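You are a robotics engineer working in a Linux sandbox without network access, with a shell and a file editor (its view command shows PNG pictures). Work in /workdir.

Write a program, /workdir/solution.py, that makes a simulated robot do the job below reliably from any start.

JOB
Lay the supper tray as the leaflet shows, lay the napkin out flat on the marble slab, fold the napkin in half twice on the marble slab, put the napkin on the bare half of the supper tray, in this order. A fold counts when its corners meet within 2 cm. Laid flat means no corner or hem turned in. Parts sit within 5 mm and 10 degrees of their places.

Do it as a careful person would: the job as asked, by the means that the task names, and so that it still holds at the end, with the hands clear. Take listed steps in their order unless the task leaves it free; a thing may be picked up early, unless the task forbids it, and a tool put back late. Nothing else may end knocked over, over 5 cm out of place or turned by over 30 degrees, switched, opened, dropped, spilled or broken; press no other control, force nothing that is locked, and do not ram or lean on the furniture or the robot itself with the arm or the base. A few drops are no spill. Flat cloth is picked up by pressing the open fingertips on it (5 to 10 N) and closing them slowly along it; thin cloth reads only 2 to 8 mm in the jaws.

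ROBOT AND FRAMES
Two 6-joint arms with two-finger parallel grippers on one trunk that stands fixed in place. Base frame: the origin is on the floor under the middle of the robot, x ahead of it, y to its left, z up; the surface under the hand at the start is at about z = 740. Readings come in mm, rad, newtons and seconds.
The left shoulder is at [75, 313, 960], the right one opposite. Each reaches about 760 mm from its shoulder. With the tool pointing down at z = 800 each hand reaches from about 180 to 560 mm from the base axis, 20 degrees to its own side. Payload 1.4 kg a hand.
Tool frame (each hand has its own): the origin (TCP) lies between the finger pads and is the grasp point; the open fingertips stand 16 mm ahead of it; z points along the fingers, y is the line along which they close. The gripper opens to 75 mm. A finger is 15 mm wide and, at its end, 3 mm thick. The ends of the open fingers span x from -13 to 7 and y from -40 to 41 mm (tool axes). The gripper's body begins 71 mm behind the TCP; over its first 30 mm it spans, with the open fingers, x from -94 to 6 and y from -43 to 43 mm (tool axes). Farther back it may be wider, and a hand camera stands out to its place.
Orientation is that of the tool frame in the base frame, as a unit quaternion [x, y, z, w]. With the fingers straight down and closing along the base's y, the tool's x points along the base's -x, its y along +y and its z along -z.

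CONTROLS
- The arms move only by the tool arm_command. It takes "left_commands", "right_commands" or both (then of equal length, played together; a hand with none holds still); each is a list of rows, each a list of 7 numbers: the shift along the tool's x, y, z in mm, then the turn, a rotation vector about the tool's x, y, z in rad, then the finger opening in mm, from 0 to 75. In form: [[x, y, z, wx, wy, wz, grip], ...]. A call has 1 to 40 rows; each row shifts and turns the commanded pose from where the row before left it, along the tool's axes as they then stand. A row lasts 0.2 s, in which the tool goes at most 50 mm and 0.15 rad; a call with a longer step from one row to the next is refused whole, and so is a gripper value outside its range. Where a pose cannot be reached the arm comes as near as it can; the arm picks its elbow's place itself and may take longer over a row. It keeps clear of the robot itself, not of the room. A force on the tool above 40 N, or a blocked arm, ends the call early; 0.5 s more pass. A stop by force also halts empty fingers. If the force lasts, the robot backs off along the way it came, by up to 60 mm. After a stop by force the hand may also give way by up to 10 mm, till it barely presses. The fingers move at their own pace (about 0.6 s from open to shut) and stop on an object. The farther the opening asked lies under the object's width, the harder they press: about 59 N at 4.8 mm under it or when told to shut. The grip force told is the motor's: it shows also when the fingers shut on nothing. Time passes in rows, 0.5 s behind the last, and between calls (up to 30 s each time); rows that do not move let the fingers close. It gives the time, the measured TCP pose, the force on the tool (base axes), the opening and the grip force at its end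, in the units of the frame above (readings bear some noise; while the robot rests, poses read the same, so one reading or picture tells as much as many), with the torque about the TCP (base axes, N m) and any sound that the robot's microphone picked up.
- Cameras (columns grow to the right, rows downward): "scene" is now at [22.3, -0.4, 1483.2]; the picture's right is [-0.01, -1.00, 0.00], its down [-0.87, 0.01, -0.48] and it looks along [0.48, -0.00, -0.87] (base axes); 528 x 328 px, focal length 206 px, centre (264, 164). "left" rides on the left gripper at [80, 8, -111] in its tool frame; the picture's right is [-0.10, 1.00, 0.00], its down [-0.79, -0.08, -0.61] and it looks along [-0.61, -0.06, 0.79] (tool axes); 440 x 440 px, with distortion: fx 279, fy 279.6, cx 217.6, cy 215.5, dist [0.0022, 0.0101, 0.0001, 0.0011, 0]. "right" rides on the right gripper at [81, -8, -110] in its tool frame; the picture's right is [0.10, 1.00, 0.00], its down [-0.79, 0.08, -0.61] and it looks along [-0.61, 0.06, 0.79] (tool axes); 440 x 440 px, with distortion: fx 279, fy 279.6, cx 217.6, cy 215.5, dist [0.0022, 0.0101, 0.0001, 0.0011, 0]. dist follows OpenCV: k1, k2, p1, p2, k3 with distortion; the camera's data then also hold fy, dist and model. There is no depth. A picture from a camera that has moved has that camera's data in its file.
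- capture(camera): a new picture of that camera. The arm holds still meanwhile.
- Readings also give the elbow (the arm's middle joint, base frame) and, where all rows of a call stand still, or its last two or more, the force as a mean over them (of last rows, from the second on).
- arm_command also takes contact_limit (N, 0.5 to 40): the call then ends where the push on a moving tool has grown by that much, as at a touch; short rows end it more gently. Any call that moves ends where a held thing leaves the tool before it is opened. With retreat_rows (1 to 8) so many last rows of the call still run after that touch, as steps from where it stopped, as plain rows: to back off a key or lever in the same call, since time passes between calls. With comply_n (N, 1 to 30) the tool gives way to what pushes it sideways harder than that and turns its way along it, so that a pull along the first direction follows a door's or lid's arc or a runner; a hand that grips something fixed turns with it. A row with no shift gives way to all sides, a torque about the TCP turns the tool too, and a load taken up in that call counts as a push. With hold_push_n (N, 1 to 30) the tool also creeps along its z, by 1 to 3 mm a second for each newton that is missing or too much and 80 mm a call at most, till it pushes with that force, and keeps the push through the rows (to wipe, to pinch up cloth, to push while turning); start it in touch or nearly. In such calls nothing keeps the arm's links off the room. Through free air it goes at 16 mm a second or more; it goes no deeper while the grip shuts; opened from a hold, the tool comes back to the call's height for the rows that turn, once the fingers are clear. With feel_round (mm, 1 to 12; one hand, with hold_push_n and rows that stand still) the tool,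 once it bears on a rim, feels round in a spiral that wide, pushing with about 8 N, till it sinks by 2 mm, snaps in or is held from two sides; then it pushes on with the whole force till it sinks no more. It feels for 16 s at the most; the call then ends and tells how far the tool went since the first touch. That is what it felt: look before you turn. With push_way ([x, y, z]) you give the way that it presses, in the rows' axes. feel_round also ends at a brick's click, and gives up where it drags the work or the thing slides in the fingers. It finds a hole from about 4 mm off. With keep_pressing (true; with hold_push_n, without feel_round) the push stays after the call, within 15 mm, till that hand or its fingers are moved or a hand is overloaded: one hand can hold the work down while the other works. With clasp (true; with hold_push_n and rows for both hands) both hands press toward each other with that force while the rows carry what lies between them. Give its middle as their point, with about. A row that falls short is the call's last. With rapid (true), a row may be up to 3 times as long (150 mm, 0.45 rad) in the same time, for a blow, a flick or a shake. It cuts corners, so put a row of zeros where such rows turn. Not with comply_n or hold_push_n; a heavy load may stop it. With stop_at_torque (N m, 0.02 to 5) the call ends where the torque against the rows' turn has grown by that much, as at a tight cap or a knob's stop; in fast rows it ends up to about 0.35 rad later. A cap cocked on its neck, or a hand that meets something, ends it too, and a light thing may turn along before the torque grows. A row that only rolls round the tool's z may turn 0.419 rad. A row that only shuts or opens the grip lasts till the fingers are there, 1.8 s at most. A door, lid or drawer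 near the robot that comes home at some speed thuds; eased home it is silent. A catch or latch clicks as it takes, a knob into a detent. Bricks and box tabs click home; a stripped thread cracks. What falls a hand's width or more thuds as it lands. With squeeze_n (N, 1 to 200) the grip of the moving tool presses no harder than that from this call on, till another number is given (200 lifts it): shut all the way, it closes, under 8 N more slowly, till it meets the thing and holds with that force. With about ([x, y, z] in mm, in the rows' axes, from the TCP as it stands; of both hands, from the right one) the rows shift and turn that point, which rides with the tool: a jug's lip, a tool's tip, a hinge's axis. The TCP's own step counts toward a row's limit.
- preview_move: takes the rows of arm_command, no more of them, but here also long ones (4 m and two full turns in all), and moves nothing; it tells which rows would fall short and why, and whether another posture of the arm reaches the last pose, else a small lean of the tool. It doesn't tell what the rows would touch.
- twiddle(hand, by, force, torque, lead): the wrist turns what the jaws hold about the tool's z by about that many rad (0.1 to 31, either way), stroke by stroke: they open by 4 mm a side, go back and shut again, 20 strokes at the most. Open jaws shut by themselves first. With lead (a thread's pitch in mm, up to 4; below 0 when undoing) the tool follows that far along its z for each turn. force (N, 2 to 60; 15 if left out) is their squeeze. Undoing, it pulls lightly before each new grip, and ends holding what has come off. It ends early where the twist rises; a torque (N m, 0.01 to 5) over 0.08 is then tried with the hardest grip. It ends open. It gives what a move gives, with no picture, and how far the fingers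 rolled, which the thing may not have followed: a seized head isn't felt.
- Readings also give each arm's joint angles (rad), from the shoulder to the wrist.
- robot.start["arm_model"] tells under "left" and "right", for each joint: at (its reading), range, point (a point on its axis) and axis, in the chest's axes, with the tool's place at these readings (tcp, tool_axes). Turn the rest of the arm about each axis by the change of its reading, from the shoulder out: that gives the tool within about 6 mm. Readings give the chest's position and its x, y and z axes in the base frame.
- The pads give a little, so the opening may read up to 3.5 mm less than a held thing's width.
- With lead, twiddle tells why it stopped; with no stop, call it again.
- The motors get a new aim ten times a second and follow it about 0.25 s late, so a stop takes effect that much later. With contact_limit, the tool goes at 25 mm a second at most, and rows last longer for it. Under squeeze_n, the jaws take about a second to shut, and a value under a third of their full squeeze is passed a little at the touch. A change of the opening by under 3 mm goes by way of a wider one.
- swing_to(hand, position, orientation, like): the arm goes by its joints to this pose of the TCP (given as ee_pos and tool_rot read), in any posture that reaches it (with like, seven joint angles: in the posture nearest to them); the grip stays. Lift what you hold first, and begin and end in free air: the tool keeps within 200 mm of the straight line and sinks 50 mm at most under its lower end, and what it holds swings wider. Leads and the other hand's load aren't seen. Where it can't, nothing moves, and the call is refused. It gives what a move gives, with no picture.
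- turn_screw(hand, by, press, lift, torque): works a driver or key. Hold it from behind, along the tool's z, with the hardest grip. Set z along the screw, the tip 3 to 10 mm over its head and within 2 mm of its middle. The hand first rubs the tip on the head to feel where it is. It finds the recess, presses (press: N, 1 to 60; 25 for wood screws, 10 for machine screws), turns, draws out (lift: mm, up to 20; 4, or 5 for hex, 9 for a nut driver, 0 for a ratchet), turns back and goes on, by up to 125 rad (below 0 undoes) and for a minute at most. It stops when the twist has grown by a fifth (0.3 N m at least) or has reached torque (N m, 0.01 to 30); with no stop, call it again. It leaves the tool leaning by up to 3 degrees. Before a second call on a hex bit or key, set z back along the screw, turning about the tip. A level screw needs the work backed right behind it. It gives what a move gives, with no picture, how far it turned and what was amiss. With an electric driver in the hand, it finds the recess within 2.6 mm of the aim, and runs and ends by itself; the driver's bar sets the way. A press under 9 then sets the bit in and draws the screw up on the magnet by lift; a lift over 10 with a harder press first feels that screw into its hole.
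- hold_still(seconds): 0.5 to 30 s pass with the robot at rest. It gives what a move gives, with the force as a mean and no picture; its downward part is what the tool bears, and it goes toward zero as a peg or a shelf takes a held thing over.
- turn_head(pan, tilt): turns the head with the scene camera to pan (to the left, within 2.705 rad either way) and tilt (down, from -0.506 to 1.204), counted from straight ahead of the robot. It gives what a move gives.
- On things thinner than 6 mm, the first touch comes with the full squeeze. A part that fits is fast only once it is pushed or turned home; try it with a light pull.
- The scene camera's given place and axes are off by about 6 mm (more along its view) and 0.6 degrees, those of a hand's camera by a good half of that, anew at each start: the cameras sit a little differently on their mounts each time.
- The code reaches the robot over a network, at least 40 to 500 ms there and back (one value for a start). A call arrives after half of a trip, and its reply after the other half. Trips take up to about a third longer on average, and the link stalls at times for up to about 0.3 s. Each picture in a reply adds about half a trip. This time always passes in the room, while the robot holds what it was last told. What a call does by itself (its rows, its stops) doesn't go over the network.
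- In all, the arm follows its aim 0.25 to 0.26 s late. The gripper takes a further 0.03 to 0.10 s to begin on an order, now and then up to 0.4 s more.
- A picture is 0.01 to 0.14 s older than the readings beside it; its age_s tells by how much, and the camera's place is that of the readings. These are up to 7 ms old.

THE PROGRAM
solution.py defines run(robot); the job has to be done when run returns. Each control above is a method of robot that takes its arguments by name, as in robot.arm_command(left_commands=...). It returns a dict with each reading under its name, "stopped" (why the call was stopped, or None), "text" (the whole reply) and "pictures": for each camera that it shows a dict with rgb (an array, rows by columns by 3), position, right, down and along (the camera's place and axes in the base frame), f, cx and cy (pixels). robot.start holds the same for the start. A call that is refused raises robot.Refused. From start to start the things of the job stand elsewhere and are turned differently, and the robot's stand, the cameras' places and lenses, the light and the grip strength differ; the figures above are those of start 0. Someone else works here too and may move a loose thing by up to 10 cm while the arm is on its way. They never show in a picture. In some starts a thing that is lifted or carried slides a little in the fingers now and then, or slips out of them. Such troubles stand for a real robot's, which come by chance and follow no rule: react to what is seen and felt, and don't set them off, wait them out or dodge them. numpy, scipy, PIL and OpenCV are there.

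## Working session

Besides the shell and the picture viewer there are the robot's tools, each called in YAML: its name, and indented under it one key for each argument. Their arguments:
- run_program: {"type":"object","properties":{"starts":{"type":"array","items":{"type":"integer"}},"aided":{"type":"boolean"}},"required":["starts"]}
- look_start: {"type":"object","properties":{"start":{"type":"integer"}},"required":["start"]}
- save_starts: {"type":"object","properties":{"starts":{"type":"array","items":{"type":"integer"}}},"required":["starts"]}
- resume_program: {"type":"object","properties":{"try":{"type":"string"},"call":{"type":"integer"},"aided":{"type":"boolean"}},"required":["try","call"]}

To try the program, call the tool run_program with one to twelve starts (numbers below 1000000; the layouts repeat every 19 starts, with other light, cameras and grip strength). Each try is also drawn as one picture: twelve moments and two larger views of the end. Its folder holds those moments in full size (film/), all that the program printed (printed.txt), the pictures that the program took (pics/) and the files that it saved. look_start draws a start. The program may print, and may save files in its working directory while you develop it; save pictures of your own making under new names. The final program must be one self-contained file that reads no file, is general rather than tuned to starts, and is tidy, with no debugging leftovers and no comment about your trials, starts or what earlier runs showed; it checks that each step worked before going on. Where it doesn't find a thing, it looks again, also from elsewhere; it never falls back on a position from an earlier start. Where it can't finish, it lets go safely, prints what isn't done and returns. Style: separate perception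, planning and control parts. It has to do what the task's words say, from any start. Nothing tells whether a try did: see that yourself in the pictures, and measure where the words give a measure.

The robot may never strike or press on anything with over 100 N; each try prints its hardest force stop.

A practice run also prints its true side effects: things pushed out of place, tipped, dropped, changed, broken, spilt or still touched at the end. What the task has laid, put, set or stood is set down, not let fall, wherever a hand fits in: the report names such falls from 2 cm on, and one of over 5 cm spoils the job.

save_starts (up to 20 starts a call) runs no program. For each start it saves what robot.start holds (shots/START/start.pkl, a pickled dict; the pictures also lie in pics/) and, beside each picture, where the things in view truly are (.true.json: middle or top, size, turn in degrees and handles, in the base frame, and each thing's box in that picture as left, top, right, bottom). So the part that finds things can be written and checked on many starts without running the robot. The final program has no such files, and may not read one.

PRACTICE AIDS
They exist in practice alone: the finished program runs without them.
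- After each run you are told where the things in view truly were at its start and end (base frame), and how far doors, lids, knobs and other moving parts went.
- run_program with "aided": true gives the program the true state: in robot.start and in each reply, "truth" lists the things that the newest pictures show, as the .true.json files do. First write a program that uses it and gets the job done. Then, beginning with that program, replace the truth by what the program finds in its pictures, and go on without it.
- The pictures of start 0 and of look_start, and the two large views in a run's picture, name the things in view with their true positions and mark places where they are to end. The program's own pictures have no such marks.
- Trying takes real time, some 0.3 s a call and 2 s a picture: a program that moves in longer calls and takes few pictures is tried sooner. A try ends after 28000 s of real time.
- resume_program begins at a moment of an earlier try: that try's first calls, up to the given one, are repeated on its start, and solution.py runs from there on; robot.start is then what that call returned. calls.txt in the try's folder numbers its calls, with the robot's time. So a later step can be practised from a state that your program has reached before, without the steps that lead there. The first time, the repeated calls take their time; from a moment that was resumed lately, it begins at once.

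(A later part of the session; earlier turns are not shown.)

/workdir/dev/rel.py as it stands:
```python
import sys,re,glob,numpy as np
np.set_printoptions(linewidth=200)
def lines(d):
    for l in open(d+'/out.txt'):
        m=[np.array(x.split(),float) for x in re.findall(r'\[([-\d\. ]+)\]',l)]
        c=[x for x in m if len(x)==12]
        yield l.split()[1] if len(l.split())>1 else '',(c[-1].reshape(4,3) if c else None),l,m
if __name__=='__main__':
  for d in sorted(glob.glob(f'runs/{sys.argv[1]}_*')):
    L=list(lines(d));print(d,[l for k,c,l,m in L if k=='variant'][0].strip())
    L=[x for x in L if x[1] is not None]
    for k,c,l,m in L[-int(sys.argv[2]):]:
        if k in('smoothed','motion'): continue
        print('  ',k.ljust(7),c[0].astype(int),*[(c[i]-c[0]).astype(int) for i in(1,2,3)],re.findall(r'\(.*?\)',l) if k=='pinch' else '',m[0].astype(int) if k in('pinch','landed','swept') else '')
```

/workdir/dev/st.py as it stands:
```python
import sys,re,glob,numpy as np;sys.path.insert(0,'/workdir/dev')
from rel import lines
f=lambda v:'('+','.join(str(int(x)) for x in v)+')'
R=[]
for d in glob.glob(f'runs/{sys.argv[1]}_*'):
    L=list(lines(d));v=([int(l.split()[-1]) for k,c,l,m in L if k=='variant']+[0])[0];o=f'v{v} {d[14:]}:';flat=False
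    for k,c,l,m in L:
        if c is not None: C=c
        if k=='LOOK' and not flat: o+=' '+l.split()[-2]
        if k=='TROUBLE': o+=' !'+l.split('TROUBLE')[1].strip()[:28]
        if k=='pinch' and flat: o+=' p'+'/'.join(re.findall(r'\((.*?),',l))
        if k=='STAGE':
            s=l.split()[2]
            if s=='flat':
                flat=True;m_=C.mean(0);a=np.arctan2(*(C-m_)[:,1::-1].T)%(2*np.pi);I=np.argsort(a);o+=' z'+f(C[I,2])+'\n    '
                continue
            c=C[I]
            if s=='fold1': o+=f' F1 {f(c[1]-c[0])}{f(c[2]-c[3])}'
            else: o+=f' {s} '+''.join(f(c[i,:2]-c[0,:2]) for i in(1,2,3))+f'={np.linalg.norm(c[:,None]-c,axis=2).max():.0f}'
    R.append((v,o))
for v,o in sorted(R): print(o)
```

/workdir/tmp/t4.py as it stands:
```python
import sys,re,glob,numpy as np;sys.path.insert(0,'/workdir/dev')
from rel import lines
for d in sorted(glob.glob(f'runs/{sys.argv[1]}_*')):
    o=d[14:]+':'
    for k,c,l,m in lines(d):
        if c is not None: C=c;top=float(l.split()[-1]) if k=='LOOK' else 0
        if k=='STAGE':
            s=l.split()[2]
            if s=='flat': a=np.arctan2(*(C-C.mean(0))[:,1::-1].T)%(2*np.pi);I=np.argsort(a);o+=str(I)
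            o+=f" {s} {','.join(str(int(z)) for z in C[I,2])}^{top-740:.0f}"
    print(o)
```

run_program:
  starts: [40,41,45,46,48,51,52,55,64,70,67,71]
  aided: true

```text
start 40: the program ran to its end; ended at 444 s after 208 calls; force stops 0; side effects: none; picture: runs/033_start40/film.png
truly, at the start (base frame, mm): pudding cup middle [500.0, 589.0, 767.0], turned 71.0 degrees; cream bottle middle [296.0, 707.0, 790.0], turned -2.0 degrees; cinnamon shaker middle [398.0, 712.0, 769.0], turned -132.0 degrees; pudding spoon middle [220.0, 666.0, 765.0], turned -108.0 degrees; napkin middle [332.0, 313.0, 758.0], its own corners [[353.0, 391.0, 741.0], [363.0, 266.0, 741.0], [297.0, 211.0, 741.0], [220.0, 359.0, 741.0]], 32% lying open; marble slab top [365.0, 330.0, 740.0], turned -90.0 degrees; bare half of the supper tray top [286.0, 0.0, 748.0], turned -90.0 degrees; supper tray middle [350.0, 0.0, 752.0], turned -90.0 degrees; serving board middle [309.0, 633.0, 750.0], turned -108.0 degrees
truly, at the end (base frame, mm): pudding cup middle [500.0, 589.0, 767.0], turned 71.0 degrees; cream bottle middle [296.0, 707.0, 790.0], turned -2.0 degrees; cinnamon shaker middle [398.0, 712.0, 769.0], turned -132.0 degrees; pudding spoon middle [220.0, 666.0, 765.0], turned -108.0 degrees; napkin middle [289.0, 4.0, 753.0], its own corners [[363.0, 70.0, 749.0], [311.0, 26.0, 794.0], [364.0, 75.0, 758.0], [350.0, 57.0, 755.0]], 26% lying open; marble slab top [365.0, 330.0, 740.0], turned -90.0 degrees; bare half of the supper tray top [286.0, 0.0, 748.0], turned -90.0 degrees
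truly, parts that move: left lid clip turns from 0 (shut) to 70 (open) degrees: 70 at the start, 70 to 70 on the way, 70 at the end
real time 821 cpu 25

start 41: the program ran to its end; ended at 386 s after 167 calls; force stops 0; side effects: none; picture: runs/033_start41/film.png
truly, at the start (base frame, mm): pudding cup middle [571.0, 608.0, 767.0], turned 56.0 degrees; cream bottle middle [408.0, 746.0, 759.0], turned -171.0 degrees; cinnamon shaker middle [337.0, 726.0, 755.0], turned 12.0 degrees; pudding spoon middle [305.0, 595.0, 765.0], turned -79.0 degrees; napkin middle [382.0, 313.0, 758.0], its own corners [[403.0, 391.0, 741.0], [413.0, 266.0, 741.0], [347.0, 211.0, 741.0], [270.0, 359.0, 741.0]], 32% lying open; marble slab top [415.0, 330.0, 740.0], turned -90.0 degrees; bare half of the supper tray top [336.0, 0.0, 748.0], turned -90.0 degrees; supper tray middle [400.0, 0.0, 752.0], turned -90.0 degrees; serving board middle [399.0, 609.0, 750.0], turned -79.0 degrees
truly, at the end (base frame, mm): pudding cup middle [571.0, 608.0, 767.0], turned 56.0 degrees; pudding spoon middle [305.0, 595.0, 765.0], turned -79.0 degrees; napkin middle [398.0, 304.0, 744.0], its own corners [[434.0, 458.0, 741.0], [494.0, 179.0, 741.0], [473.0, 181.0, 749.0], [441.0, 443.0, 744.0]], 48% lying open; marble slab top [415.0, 330.0, 740.0], turned -90.0 degrees; supper tray middle [400.0, 0.0, 752.0], turned -90.0 degrees; left lid clip middle [435.0, -510.0, 833.0], turned to 70.0 degrees (shut 0.0, open 70.0); coaster middle [325.0, -395.0, 743.0], turned -90.0 degrees; daisy pitcher middle [475.0, -398.0, 800.0], turned -90.0 degrees; supper tray leaflet middle [726.0, 229.0, 873.0], turned -80.0 degrees; little cooker dial middle [333.0, -620.0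, 777.0], turned to 0.0 degrees (shut 0.0, open 180.0); little crock middle [435.0, -620.0, 811.0], turned -90.0 degrees; little slow cooker middle [407.0, -620.0, 788.0], turned -90.0 degrees; right lid clip middle [435.0, -730.0, 833.0], turned to 70.0 degrees (shut 0.0, open 70.0); serving board middle [399.0, 609.0, 750.0], turned -79.0 degrees
truly, parts that move: left lid clip turns from 0 (shut) to 70 (open) degrees: 70 at the start, 70 to 70 on the way, 70 at the end; right lid clip turns from 0 (shut) to 70 (open) degrees: 70 at the start, 70 to 70 on the way, 70 at the end; little cooker dial turns from 0 (shut) to 180 (open) degrees: 0 at the start, 0 to 0 on the way, 0 at the end
CRASH Trouble('a layer of the napkin stayed behind')
real time 607 cpu 21

start 45: the program ran to its end; ended at 507 s after 207 calls; force stops 0; side effects: none; picture: runs/033_start45/film.png
truly, at the start (base frame, mm): pudding cup middle [439.0, 497.0, 777.0], turned -133.0 degrees; cream bottle middle [298.0, 679.0, 780.0], turned -99.0 degrees; cinnamon shaker middle [463.0, 595.0, 779.0], turned 175.0 degrees; pudding spoon middle [234.0, 567.0, 765.0], turned -93.0 degrees; napkin middle [332.0, 263.0, 758.0], its own corners [[353.0, 341.0, 741.0], [363.0, 216.0, 741.0], [297.0, 161.0, 741.0], [220.0, 309.0, 741.0]], 32% lying open; marble slab top [365.0, 280.0, 740.0], turned -90.0 degrees; bare half of the supper tray top [286.0, -50.0, 748.0], turned -90.0 degrees; supper tray middle [350.0, -50.0, 752.0], turned -90.0 degrees; serving board middle [329.0, 559.0, 750.0], turned -93.0 degrees
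truly, at the end (base frame, mm): pudding cup middle [440.0, 504.0, 777.0], turned -134.0 degrees; cream bottle middle [298.0, 679.0, 780.0], turned -99.0 degrees; cinnamon shaker middle [463.0, 595.0, 779.0], turned 175.0 degrees; napkin middle [285.0, -49.0, 754.0], its own corners [[352.0, 32.0, 750.0], [334.0, 35.0, 752.0], [351.0, 22.0, 753.0], [328.0, 9.0, 756.0]], 25% lying open; marble slab top [365.0, 280.0, 740.0], turned -90.0 degrees; bare half of the supper tray top [286.0, -50.0, 748.0], turned -90.0 degrees
truly, parts that move: left lid clip turns from 0 (shut) to 70 (open) degrees: 70 at the start, 70 to 70 on the way, 70 at the end; little cooker dial turns from 0 (shut) to 180 (open) degrees: 0 at the start, 0 to 0 on the way, 0 at the end; right lid clip turns from 0 (shut) to 70 (open) degrees: 70 at the start, 70 to 70 on the way, 70 at the end
real time 817 cpu 27

start 46: the program ran to its end; ended at 522 s after 217 calls; force stops 0; side effects: none; picture: runs/033_start46/film.png
truly, at the start (base frame, mm): pudding cup middle [359.0, 544.0, 767.0], turned 29.0 degrees; cinnamon shaker middle [448.0, 400.0, 779.0], turned -92.0 degrees; pudding spoon middle [258.0, 385.0, 765.0], turned -85.0 degrees; napkin middle [332.0, 113.0, 758.0], its own corners [[353.0, 191.0, 741.0], [363.0, 66.0, 741.0], [297.0, 11.0, 741.0], [220.0, 159.0, 741.0]], 32% lying open; marble slab top [365.0, 130.0, 740.0], turned -90.0 degrees; bare half of the supper tray top [286.0, -200.0, 748.0], turned -90.0 degrees; serving board middle [352.0, 391.0, 750.0], turned -85.0 degrees; supper tray middle [350.0, -200.0, 752.0], turned -90.0 degrees
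truly, at the end (base frame, mm): pudding cup middle [359.0, 544.0, 767.0], turned 29.0 degrees; cream bottle middle [171.0, 486.0, 780.0], turned -167.0 degrees; cinnamon shaker middle [448.0, 400.0, 779.0], turned -92.0 degrees; pudding spoon middle [258.0, 385.0, 765.0], turned -85.0 degrees; napkin middle [284.0, -205.0, 753.0], its own corners [[358.0, -136.0, 751.0], [342.0, -129.0, 749.0], [343.0, -132.0, 749.0], [343.0, -147.0, 752.0]], 26% lying open; marble slab top [365.0, 130.0, 740.0], turned -90.0 degrees; bare half of the supper tray top [286.0, -200.0, 748.0], turned -90.0 degrees
truly, parts that move: left lid clip turns from 0 (shut) to 70 (open) degrees: 70 at the start, 70 to 70 on the way, 70 at the end
real time 815 cpu 26

start 48: the program ran to its end; ended at 351 s after 155 calls; force stops 0; side effects: none; picture: runs/033_start48/film.png
truly, at the start (base frame, mm): pudding cup middle [522.0, 490.0, 767.0], turned -138.0 degrees; cream bottle middle [343.0, 545.0, 790.0], turned 62.0 degrees; cinnamon shaker middle [371.0, 628.0, 769.0], turned -80.0 degrees; pudding spoon middle [264.0, 494.0, 765.0], turned -99.0 degrees; napkin middle [332.0, 213.0, 758.0], its own corners [[353.0, 291.0, 741.0], [363.0, 166.0, 741.0], [297.0, 111.0, 741.0], [219.0, 259.0, 741.0]], 32% lying open; marble slab top [365.0, 230.0, 740.0], turned -90.0 degrees; bare half of the supper tray top [286.0, -100.0, 748.0], turned -90.0 degrees; supper tray middle [350.0, -100.0, 752.0], turned -90.0 degrees; serving board middle [357.0, 476.0, 750.0], turned -99.0 degrees
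truly, at the end (base frame, mm): cream bottle middle [343.0, 545.0, 790.0], turned 62.0 degrees; cinnamon shaker middle [371.0, 628.0, 769.0], turned -80.0 degrees; pudding spoon middle [264.0, 494.0, 765.0], turned -99.0 degrees; napkin middle [403.0, 222.0, 742.0], its own corners [[474.0, 369.0, 741.0], [472.0, 79.0, 741.0], [459.0, 69.0, 749.0], [465.0, 360.0, 758.0]], 50% lying open; marble slab top [365.0, 230.0, 740.0], turned -90.0 degrees; bare half of the supper tray top [286.0, -100.0, 748.0], turned -90.0 degrees; supper tray middle [350.0, -100.0, 752.0], turned -90.0 degrees; daisy pitcher middle [425.0, -498.0, 800.0], turned -90.0 degrees; coaster middle [275.0, -495.0, 743.0], turned -90.0 degrees; left lid clip middle [385.0, -610.0, 833.0], turned to 70.0 degrees (shut 0.0, open 70.0); supper tray leaflet middle [728.0, 152.0, 873.0], turned -103.0 degrees; little crock middle [385.0, -720.0, 811.0], turned -90.0 degrees; little slow cooker middle [357.0, -720.0, 788.0], turned -90.0 degrees; serving board middle [357.0, 476.0, 750.0], turned -99.0 degrees
truly, parts that move: left lid clip turns from 0 (shut) to 70 (open) degrees: 70 at the start, 70 to 70 on the way, 70 at the end; little cooker dial turns from 0 (shut) to 180 (open) degrees: 0 at the start, 0 to 0 on the way, 0 at the end
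CRASH Trouble('a layer of the napkin stayed behind')
real time 494 cpu 22

start 51: the program ran to its end; ended at 477 s after 197 calls; force stops 0; side effects: none; picture: runs/033_start51/film.png
truly, at the start (base frame, mm): pudding cup middle [396.0, 541.0, 777.0], turned 153.0 degrees; cream bottle middle [331.0, 447.0, 790.0], turned 68.0 degrees; cinnamon shaker middle [176.0, 541.0, 769.0], turned 83.0 degrees; pudding spoon middle [244.0, 503.0, 765.0], turned -87.0 degrees; napkin middle [332.0, 213.0, 758.0], its own corners [[353.0, 291.0, 741.0], [363.0, 166.0, 741.0], [297.0, 111.0, 741.0], [219.0, 259.0, 741.0]], 32% lying open; marble slab top [365.0, 230.0, 740.0], turned -90.0 degrees; bare half of the supper tray top [286.0, -100.0, 748.0], turned -90.0 degrees; supper tray middle [350.0, -100.0, 752.0], turned -90.0 degrees; serving board middle [339.0, 504.0, 750.0], turned -87.0 degrees
truly, at the end (base frame, mm): pudding cup middle [396.0, 541.0, 777.0], turned 153.0 degrees; cinnamon shaker middle [176.0, 541.0, 769.0], turned 83.0 degrees; pudding spoon middle [236.0, 496.0, 765.0], turned -67.0 degrees; napkin middle [274.0, -99.0, 752.0], its own corners [[325.0, -12.0, 749.0], [332.0, -18.0, 753.0], [324.0, -12.0, 755.0], [314.0, -14.0, 756.0]], 26% lying open; marble slab top [365.0, 230.0, 740.0], turned -90.0 degrees; bare half of the supper tray top [286.0, -100.0, 748.0], turned -90.0 degrees
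truly, parts that move: left lid clip turns from 0 (shut) to 70 (open) degrees: 70 at the start, 70 to 70 on the way, 70 at the end; little cooker dial turns from 0 (shut) to 180 (open) degrees: 0 at the start, 0 to 0 on the way, 0 at the end
real time 717 cpu 25

start 52: the program ran to its end; ended at 557 s after 235 calls; force stops 0; side effects: none; picture: runs/033_start52/film.png
truly, at the start (base frame, mm): pudding cup middle [367.0, 590.0, 777.0], turned -175.0 degrees; cream bottle middle [495.0, 648.0, 759.0], turned 96.0 degrees; cinnamon shaker middle [503.0, 511.0, 769.0], turned -60.0 degrees; pudding spoon middle [217.0, 576.0, 765.0], turned -83.0 degrees; napkin middle [332.0, 263.0, 758.0], its own corners [[353.0, 341.0, 741.0], [363.0, 216.0, 741.0], [297.0, 161.0, 741.0], [220.0, 309.0, 741.0]], 32% lying open; marble slab top [365.0, 280.0, 740.0], turned -90.0 degrees; bare half of the supper tray top [286.0, -50.0, 748.0], turned -90.0 degrees; supper tray middle [350.0, -50.0, 752.0], turned -90.0 degrees; serving board middle [311.0, 584.0, 750.0], turned -83.0 degrees
truly, at the end (base frame, mm): pudding cup middle [367.0, 590.0, 777.0], turned -175.0 degrees; cream bottle middle [495.0, 648.0, 759.0], turned 96.0 degrees; cinnamon shaker middle [503.0, 511.0, 769.0], turned -60.0 degrees; pudding spoon middle [217.0, 576.0, 765.0], turned -83.0 degrees; napkin middle [287.0, -46.0, 753.0], its own corners [[349.0, 34.0, 750.0], [347.0, 38.0, 750.0], [353.0, 22.0, 761.0], [346.0, 8.0, 759.0]], 26% lying open; marble slab top [365.0, 280.0, 740.0], turned -90.0 degrees
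truly, parts that move: left lid clip turns from 0 (shut) to 70 (open) degrees: 70 at the start, 70 to 70 on the way, 70 at the end
real time 836 cpu 28

start 55: the program ran to its end; ended at 508 s after 203 calls; force stops 0; side effects: none; picture: runs/033_start55/film.png
truly, at the start (base frame, mm): pudding cup middle [427.0, 599.0, 767.0], turned -156.0 degrees; cream bottle middle [531.0, 471.0, 790.0], turned 18.0 degrees; cinnamon shaker middle [311.0, 361.0, 769.0], turned -157.0 degrees; pudding spoon middle [311.0, 491.0, 765.0], turned -91.0 degrees; napkin middle [382.0, 163.0, 758.0], its own corners [[403.0, 241.0, 741.0], [413.0, 116.0, 741.0], [347.0, 61.0, 741.0], [270.0, 209.0, 741.0]], 32% lying open; marble slab top [415.0, 180.0, 740.0], turned -90.0 degrees; bare half of the supper tray top [336.0, -150.0, 748.0], turned -90.0 degrees; supper tray middle [400.0, -150.0, 752.0], turned -90.0 degrees; serving board middle [406.0, 486.0, 750.0], turned -91.0 degrees
truly, at the end (base frame, mm): pudding cup middle [427.0, 599.0, 767.0], turned -156.0 degrees; cream bottle middle [531.0, 471.0, 790.0], turned 18.0 degrees; cinnamon shaker middle [312.0, 376.0, 755.0], turned -78.0 degrees; pudding spoon middle [311.0, 491.0, 765.0], turned -91.0 degrees; napkin middle [342.0, -157.0, 752.0], its own corners [[411.0, -90.0, 749.0], [406.0, -81.0, 760.0], [410.0, -82.0, 760.0], [396.0, -102.0, 752.0]], 25% lying open; marble slab top [415.0, 180.0, 740.0], turned -90.0 degrees; bare half of the supper tray top [336.0, -150.0, 748.0], turned -90.0 degrees
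truly, parts that move: left lid clip turns from 0 (shut) to 70 (open) degrees: 70 at the start, 70 to 70 on the way, 70 at the end
real time 781 cpu 24

start 64: the program ran to its end; ended at 235 s after 106 calls; force stops 0; side effects: supper napkin is still touched; picture: runs/033_start64/film.png
truly, at the start (base frame, mm): pudding cup middle [439.0, 498.0, 777.0], turned -133.0 degrees; cream bottle middle [298.0, 679.0, 780.0], turned -99.0 degrees; cinnamon shaker middle [463.0, 596.0, 779.0], turned 175.0 degrees; pudding spoon middle [234.0, 567.0, 765.0], turned -92.0 degrees; napkin middle [332.0, 263.0, 758.0], its own corners [[353.0, 341.0, 741.0], [363.0, 216.0, 741.0], [296.0, 161.0, 741.0], [219.0, 309.0, 741.0]], 32% lying open; marble slab top [365.0, 280.0, 740.0], turned -90.0 degrees; bare half of the supper tray top [286.0, -50.0, 748.0], turned -90.0 degrees; supper tray middle [350.0, -50.0, 752.0], turned -90.0 degrees; serving board middle [328.0, 559.0, 750.0], turned -92.0 degrees
truly, at the end (base frame, mm): pudding cup middle [439.0, 498.0, 777.0], turned -133.0 degrees; cinnamon shaker middle [463.0, 596.0, 779.0], turned 175.0 degrees; pudding spoon middle [234.0, 567.0, 765.0], turned -92.0 degrees; napkin middle [396.0, 294.0, 743.0], its own corners [[548.0, 428.0, 741.0], [530.0, 143.0, 741.0], [267.0, 154.0, 747.0], [275.0, 422.0, 741.0]], 93% lying open; marble slab top [365.0, 280.0, 740.0], turned -90.0 degrees; bare half of the supper tray top [286.0, -50.0, 748.0], turned -90.0 degrees; serving board middle [328.0, 559.0, 750.0], turned -92.0 degrees; supper tray middle [350.0, -50.0, 752.0], turned -90.0 degrees; supper tray leaflet middle [689.0, 327.0, 873.0], turned -75.0 degrees
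truly, parts that move: left lid clip turns from 0 (shut) to 70 (open) degrees: 70 at the start, 70 to 70 on the way, 70 at the end; little cooker dial turns from 0 (shut) to 180 (open) degrees: 0 at the start, 0 to 0 on the way, 0 at the end; right lid clip turns from 0 (shut) to 70 (open) degrees: 70 at the start, 70 to 70 on the way, 70 at the end
CRASH Trouble('the fingers closed on nothing')
real time 362 cpu 16

start 70: the program ran to its end; ended at 500 s after 208 calls; force stops 0; side effects: none; picture: runs/033_start70/film.png
truly, at the start (base frame, mm): pudding cup middle [396.0, 541.0, 777.0], turned 153.0 degrees; cream bottle middle [331.0, 447.0, 790.0], turned 67.0 degrees; cinnamon shaker middle [176.0, 541.0, 769.0], turned 83.0 degrees; pudding spoon middle [244.0, 503.0, 765.0], turned -87.0 degrees; napkin middle [332.0, 213.0, 758.0], its own corners [[353.0, 291.0, 741.0], [363.0, 166.0, 741.0], [297.0, 111.0, 741.0], [220.0, 259.0, 741.0]], 32% lying open; marble slab top [365.0, 230.0, 740.0], turned -90.0 degrees; bare half of the supper tray top [286.0, -100.0, 748.0], turned -90.0 degrees; supper tray middle [350.0, -100.0, 752.0], turned -90.0 degrees; serving board middle [339.0, 504.0, 750.0], turned -87.0 degrees; supper tray leaflet middle [689.0, 282.0, 873.0], turned -96.0 degrees
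truly, at the end (base frame, mm): cinnamon shaker middle [176.0, 541.0, 769.0], turned 83.0 degrees; pudding spoon middle [245.0, 507.0, 765.0], turned -91.0 degrees; napkin middle [277.0, -106.0, 753.0], its own corners [[335.0, -20.0, 749.0], [254.0, -142.0, 756.0], [296.0, -24.0, 754.0], [318.0, -41.0, 763.0]], 26% lying open; marble slab top [365.0, 230.0, 740.0], turned -90.0 degrees; bare half of the supper tray top [286.0, -100.0, 748.0], turned -90.0 degrees
truly, parts that move: left lid clip turns from 0 (shut) to 70 (open) degrees: 70 at the start, 70 to 70 on the way, 70 at the end; little cooker dial turns from 0 (shut) to 180 (open) degrees: 0 at the start, 0 to 0 on the way, 0 at the end
real time 805 cpu 25

start 67: the program ran to its end; ended at 397 s after 183 calls; force stops 0; side effects: none; picture: runs/033_start67/film.png
truly, at the start (base frame, mm): pudding cup middle [522.0, 490.0, 767.0], turned -138.0 degrees; cream bottle middle [343.0, 545.0, 790.0], turned 62.0 degrees; cinnamon shaker middle [371.0, 628.0, 769.0], turned -80.0 degrees; pudding spoon middle [264.0, 494.0, 765.0], turned -99.0 degrees; napkin middle [332.0, 213.0, 758.0], its own corners [[353.0, 291.0, 741.0], [363.0, 166.0, 741.0], [297.0, 111.0, 741.0], [219.0, 259.0, 741.0]], 32% lying open; bare half of the supper tray top [286.0, -100.0, 748.0], turned -90.0 degrees; supper tray middle [350.0, -100.0, 752.0], turned -90.0 degrees; serving board middle [357.0, 476.0, 750.0], turned -99.0 degrees
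truly, at the end (base frame, mm): pudding cup middle [522.0, 490.0, 767.0], turned -138.0 degrees; cream bottle middle [343.0, 545.0, 790.0], turned 62.0 degrees; napkin middle [380.0, 234.0, 744.0], its own corners [[440.0, 374.0, 742.0], [436.0, 378.0, 742.0], [461.0, 100.0, 746.0], [440.0, 89.0, 741.0]], 47% lying open; marble slab top [365.0, 230.0, 740.0], turned -90.0 degrees; supper tray middle [350.0, -100.0, 752.0], turned -90.0 degrees; daisy pitcher middle [425.0, -498.0, 800.0], turned -90.0 degrees; coaster middle [275.0, -495.0, 743.0], turned -90.0 degrees; left lid clip middle [385.0, -610.0, 833.0], turned to 70.0 degrees (shut 0.0, open 70.0); supper tray leaflet middle [728.0, 152.0, 873.0], turned -103.0 degrees; little crock middle [385.0, -720.0, 811.0], turned -90.0 degrees; little cooker dial middle [283.0, -720.0, 777.0], turned to 0.0 degrees (shut 0.0, open 180.0); little slow cooker middle [357.0, -720.0, 788.0], turned -90.0 degrees; serving board middle [357.0, 476.0, 750.0], turned -99.0 degrees
truly, parts that move: left lid clip turns from 0 (shut) to 70 (open) degrees: 70 at the start, 70 to 70 on the way, 70 at the end; little cooker dial turns from 0 (shut) to 180 (open) degrees: 0 at the start, 0 to 0 on the way, 0 at the end
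CRASH Trouble('a layer of the napkin stayed behind')
real time 591 cpu 24

start 71: the program ran to its end; ended at 487 s after 220 calls; force stops 0; side effects: none; picture: runs/033_start71/film.png
truly, at the start (base frame, mm): pudding cup middle [367.0, 590.0, 777.0], turned -175.0 degrees; cream bottle middle [495.0, 648.0, 759.0], turned 96.0 degrees; cinnamon shaker middle [503.0, 511.0, 769.0], turned -60.0 degrees; pudding spoon middle [217.0, 576.0, 765.0], turned -83.0 degrees; napkin middle [332.0, 263.0, 758.0], its own corners [[353.0, 341.0, 741.0], [363.0, 216.0, 741.0], [297.0, 161.0, 741.0], [220.0, 309.0, 741.0]], 32% lying open; marble slab top [365.0, 280.0, 740.0], turned -90.0 degrees; bare half of the supper tray top [286.0, -50.0, 748.0], turned -90.0 degrees; supper tray middle [350.0, -50.0, 752.0], turned -90.0 degrees; serving board middle [311.0, 584.0, 750.0], turned -83.0 degrees
truly, at the end (base frame, mm): pudding cup middle [367.0, 590.0, 777.0], turned -175.0 degrees; cream bottle middle [495.0, 648.0, 759.0], turned 96.0 degrees; cinnamon shaker middle [503.0, 511.0, 769.0], turned -60.0 degrees; pudding spoon middle [217.0, 576.0, 765.0], turned -83.0 degrees; napkin middle [293.0, -47.0, 752.0], its own corners [[356.0, 27.0, 750.0], [361.0, 49.0, 752.0], [356.0, 21.0, 762.0], [313.0, 12.0, 753.0]], 30% lying open; marble slab top [365.0, 280.0, 740.0], turned -90.0 degrees; bare half of the supper tray top [286.0, -50.0, 748.0], turned -90.0 degrees
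truly, parts that move: left lid clip turns from 0 (shut) to 70 (open) degrees: 70 at the start, 70 to 70 on the way, 70 at the end
real time 780 cpu 28
```

```bash
cd /workdir; python3 dev/st.py 033; python3 tmp/t4.py 033
```

```text
v0 70: 0.32 0.42 0.94 0.95 z(1,1,5,1)
     p2.0/1.9 F1 (-19,-18,16)(-3,1,16) F1 (-20,-20,15)(-2,1,17) p2.4 fold2 (-22,-23)(-54,-10)(-109,-88)=141 creased (-22,-22)(-54,-9)(-111,-84)=139 p1.9 tray (-17,-21)(-39,-4)(-81,-122)=147
v1 40: 0.32 0.38 0.96 0.96 z(1,1,7,1)
     p1.8/1.7 F1 (-5,-10,11)(-8,-1,0) F1 (-6,-9,11)(-7,0,1) p2.5 fold2 (-7,-12)(9,6)(-46,-71)=100 creased (-8,-13)(9,6)(-44,-67)=97 p2.0 tray (-13,-13)(1,5)(-52,-44)=82
v2 46: 0.32 0.44 0.88 0.96 0.96 z(8,18,2,15)
     p1.8/1.9 F1 (-13,17,-4)(3,8,13) F1 (-17,16,-5)(2,6,11) p2.5 fold2 (-15,16)(-20,13)(-17,-5)=24 creased (-15,16)(-19,13)(-16,-5)=23 p3.9 tray (-16,7)(-15,4)(-15,-11)=19
v3 45: 0.32 0.48 0.85 0.93 0.94 z(12,14,7,8)
     p1.9/1.9 F1 (-15,10,1)(11,12,0) F1 (-19,13,0)(10,10,3) p2.2 fold2 (-19,13)(5,-6)(-14,-8)=31 creased (-19,13)(5,-5)(-13,-8)=30 p3.4 tray (-18,3)(-1,-10)(-24,-23)=34
v4 41: 0.32 0.4 0.95 0.96 z(1,1,9,1)
     p1.7/1.9 F1 (12,-11,4)(7,4,16) F1 (6,-14,3)(-2,-1,16) p1.7
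v5 71: 0.32 0.43 0.84 0.94 0.94 z(3,15,1,14)
     p2.1/2.1 F1 (5,11,3)(51,30,-11) F1 (2,13,2)(50,30,-13) p2.1 fold2 (3,15)(-5,-10)(-45,-16)=57 creased (2,17)(-3,-9)(-43,-16)=56 p1.5 tray (5,22)(0,-6)(-43,-15)=61
v6 67: 0.32 0.42 0.86 0.96 0.96 z(6,16,3,11)
     p2.3/1.8 F1 (-1,4,0)(18,10,2) F1 (-1,4,0)(18,11,3) p2.5
v7 48: 0.32 0.45 0.95 0.94 z(1,2,13,1)
     p1.7/2.1 F1 (-9,-7,17)(-4,-5,10) F1 (-9,-7,17)(-4,-5,10) p1.9
v8 52: 0.32 0.48 0.83 0.96 0.96 z(2,14,6,9)
     p1.7/1.7 F1 (-4,10,0)(23,14,-3) F1 (-5,10,0)(19,11,-2) p2.4 fold2 (-4,9)(7,-7)(-7,-12)=27 creased (-3,9)(7,-8)(-6,-12)=27 ironed (-4,9)(7,-7)(-2,-8)=23 p3.4 tray (-2,4)(4,-12)(-3,-26)=31
v9 64: 0.32 0.4 0.94 0.93 z(1,1,6,1)
    
v10 51: 0.32 0.46 0.94 0.93 z(1,1,3,1)
     p1.8/1.8 F1 (-15,-3,13)(-1,-2,11) F1 (-15,-3,13)(-1,-2,11) p2.4 fold2 (-15,-2)(2,5)(3,-5)=19 creased (-15,-3)(3,3)(3,-6)=19 ironed (-9,4)(4,5)(9,-5)=20 p2.1 tray (-11,-2)(-1,0)(7,-6)=19
v11 55: 0.32 0.44 0.96 0.95 z(1,1,13,1)
     p1.8/1.8 F1 (-12,-10,9)(9,7,0) F1 (-12,-9,9)(10,6,0) p3.2 fold2 (-13,-9)(-1,7)(-11,7)=24 creased (-13,-10)(-1,5)(-10,6)=24 ironed (-14,-11)(1,12)(-6,11)=28 p2.4 tray (-15,-12)(-1,8)(-5,9)=26
40:[0 3 2 1] flat 1,1,7,1^17 fold1 1,12,1,1^16 fold1 1,12,2,1^15 fold2 1,11,12,45^45 creased 1,10,10,45^45 tray 9,15,18,54^54
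41:[0 3 2 1] flat 1,1,9,1^11 fold1 1,5,17,1^17 fold1 1,4,17,1^17
45:[0 1 2 3] flat 12,14,7,8^15 fold1 3,4,8,8^16 fold1 4,4,11,8^16 fold2 1,3,7,13^28 creased 1,2,6,12^27 tray 10,12,13,16^39
46:[0 1 2 3] flat 8,18,2,15^18 fold1 5,1,22,9^24 fold1 6,1,21,10^21 fold2 4,1,3,6^28 creased 4,1,3,5^28 tray 11,9,9,12^36
48:[0 3 2 1] flat 1,2,13,1^15 fold1 1,18,11,1^18 fold1 1,18,11,1^18
51:[0 3 2 1] flat 1,1,3,1^15 fold1 1,14,12,1^15 fold1 1,14,12,1^14 fold2 1,9,12,8^27 creased 1,9,11,8^28 ironed 1,6,5,4^26 tray 9,16,15,13^32
52:[0 1 2 3] flat 2,14,6,9^14 fold1 1,1,6,9^16 fold1 1,1,6,8^16 fold2 1,1,15,18^41 creased 1,1,15,18^36 ironed 1,1,13,15^29 tray 10,10,21,19^35
55:[0 3 2 1] flat 1,1,13,1^14 fold1 1,10,1,1^16 fold1 1,10,1,1^16 fold2 1,6,20,18^26 creased 1,6,20,18^25 ironed 1,4,9,10^16 tray 9,12,20,20^24
64:[0 3 2 1] flat 1,1,6,1^17
67:[0 1 2 3] flat 6,16,3,11^16 fold1 1,1,7,5^20 fold1 1,1,8,5^18
70:[0 3 2 1] flat 1,1,5,1^13 fold1 1,17,17,1^17 fold1 1,16,18,1^18 fold2 1,15,4,15^32 creased 1,15,4,7^27 tray 9,23,14,16^37
71:[0 1 2 3] flat 3,15,1,14^16 fold1 2,5,2,13^26 fold1 2,4,1,14^24 fold2 3,4,12,4^28 creased 3,4,12,5^23 tray 10,12,22,13^33
```

```bash
cd /workdir && ls dev && wc -l dev/p*.py dev/x_*.py && cat b.sh
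```

```text
ba.py
bundle.py
devlog.py
ed.py
fake.py
fake2.py
fit.py
fit2.py
fl.py
g.sh
kin0.py
lag.py
lays.py
lg.py
ov.py
oz.py
p0_geometry.py
p1_views.py
p2_things.py
p3_napkin.py
p4_planning.py
p5_a_itemplan.py
p5_clothplan.py
p6_control.py
p7_hands.py
p8_items.py
p9_cloth.py
pv.py
reg.py
reg2.py
rel.py
resid.py
sets.py
st.py
stiff.py
stops.py
t_find.py
t_hold.py
t_items.py
t_plan.py
t_plan2.py
t_prof.py
t_seat.py
t_table.py
t_tray.py
t_tray2.py
vw.py
x_base.py
x_cal.py
x_close.py
x_cloth.py
x_clothlib.py
x_items.py
x_lib2.py
x_meas.py
x_pin.py
x_prev.py
   282 dev/p0_geometry.py
   271 dev/p1_views.py
   325 dev/p2_things.py
   120 dev/p3_napkin.py
   127 dev/p4_planning.py
    89 dev/p5_a_itemplan.py
   102 dev/p5_clothplan.py
   178 dev/p6_control.py
   160 dev/p7_hands.py
   222 dev/p8_items.py
   203 dev/p9_cloth.py
    14 dev/pv.py
    72 dev/x_base.py
    45 dev/x_cal.py
    19 dev/x_close.py
    29 dev/x_cloth.py
    75 dev/x_clothlib.py
     8 dev/x_items.py
    56 dev/x_lib2.py
    24 dev/x_meas.py
    40 dev/x_pin.py
     6 dev/x_prev.py
  2467 total
cd /workdir/dev; cat p[0-9]*.py x_base.py "$@" devlog.py > ../solution.py; python3 -m py_compile ../solution.py; date
rm -rf /workdir/tmp/lock*
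```

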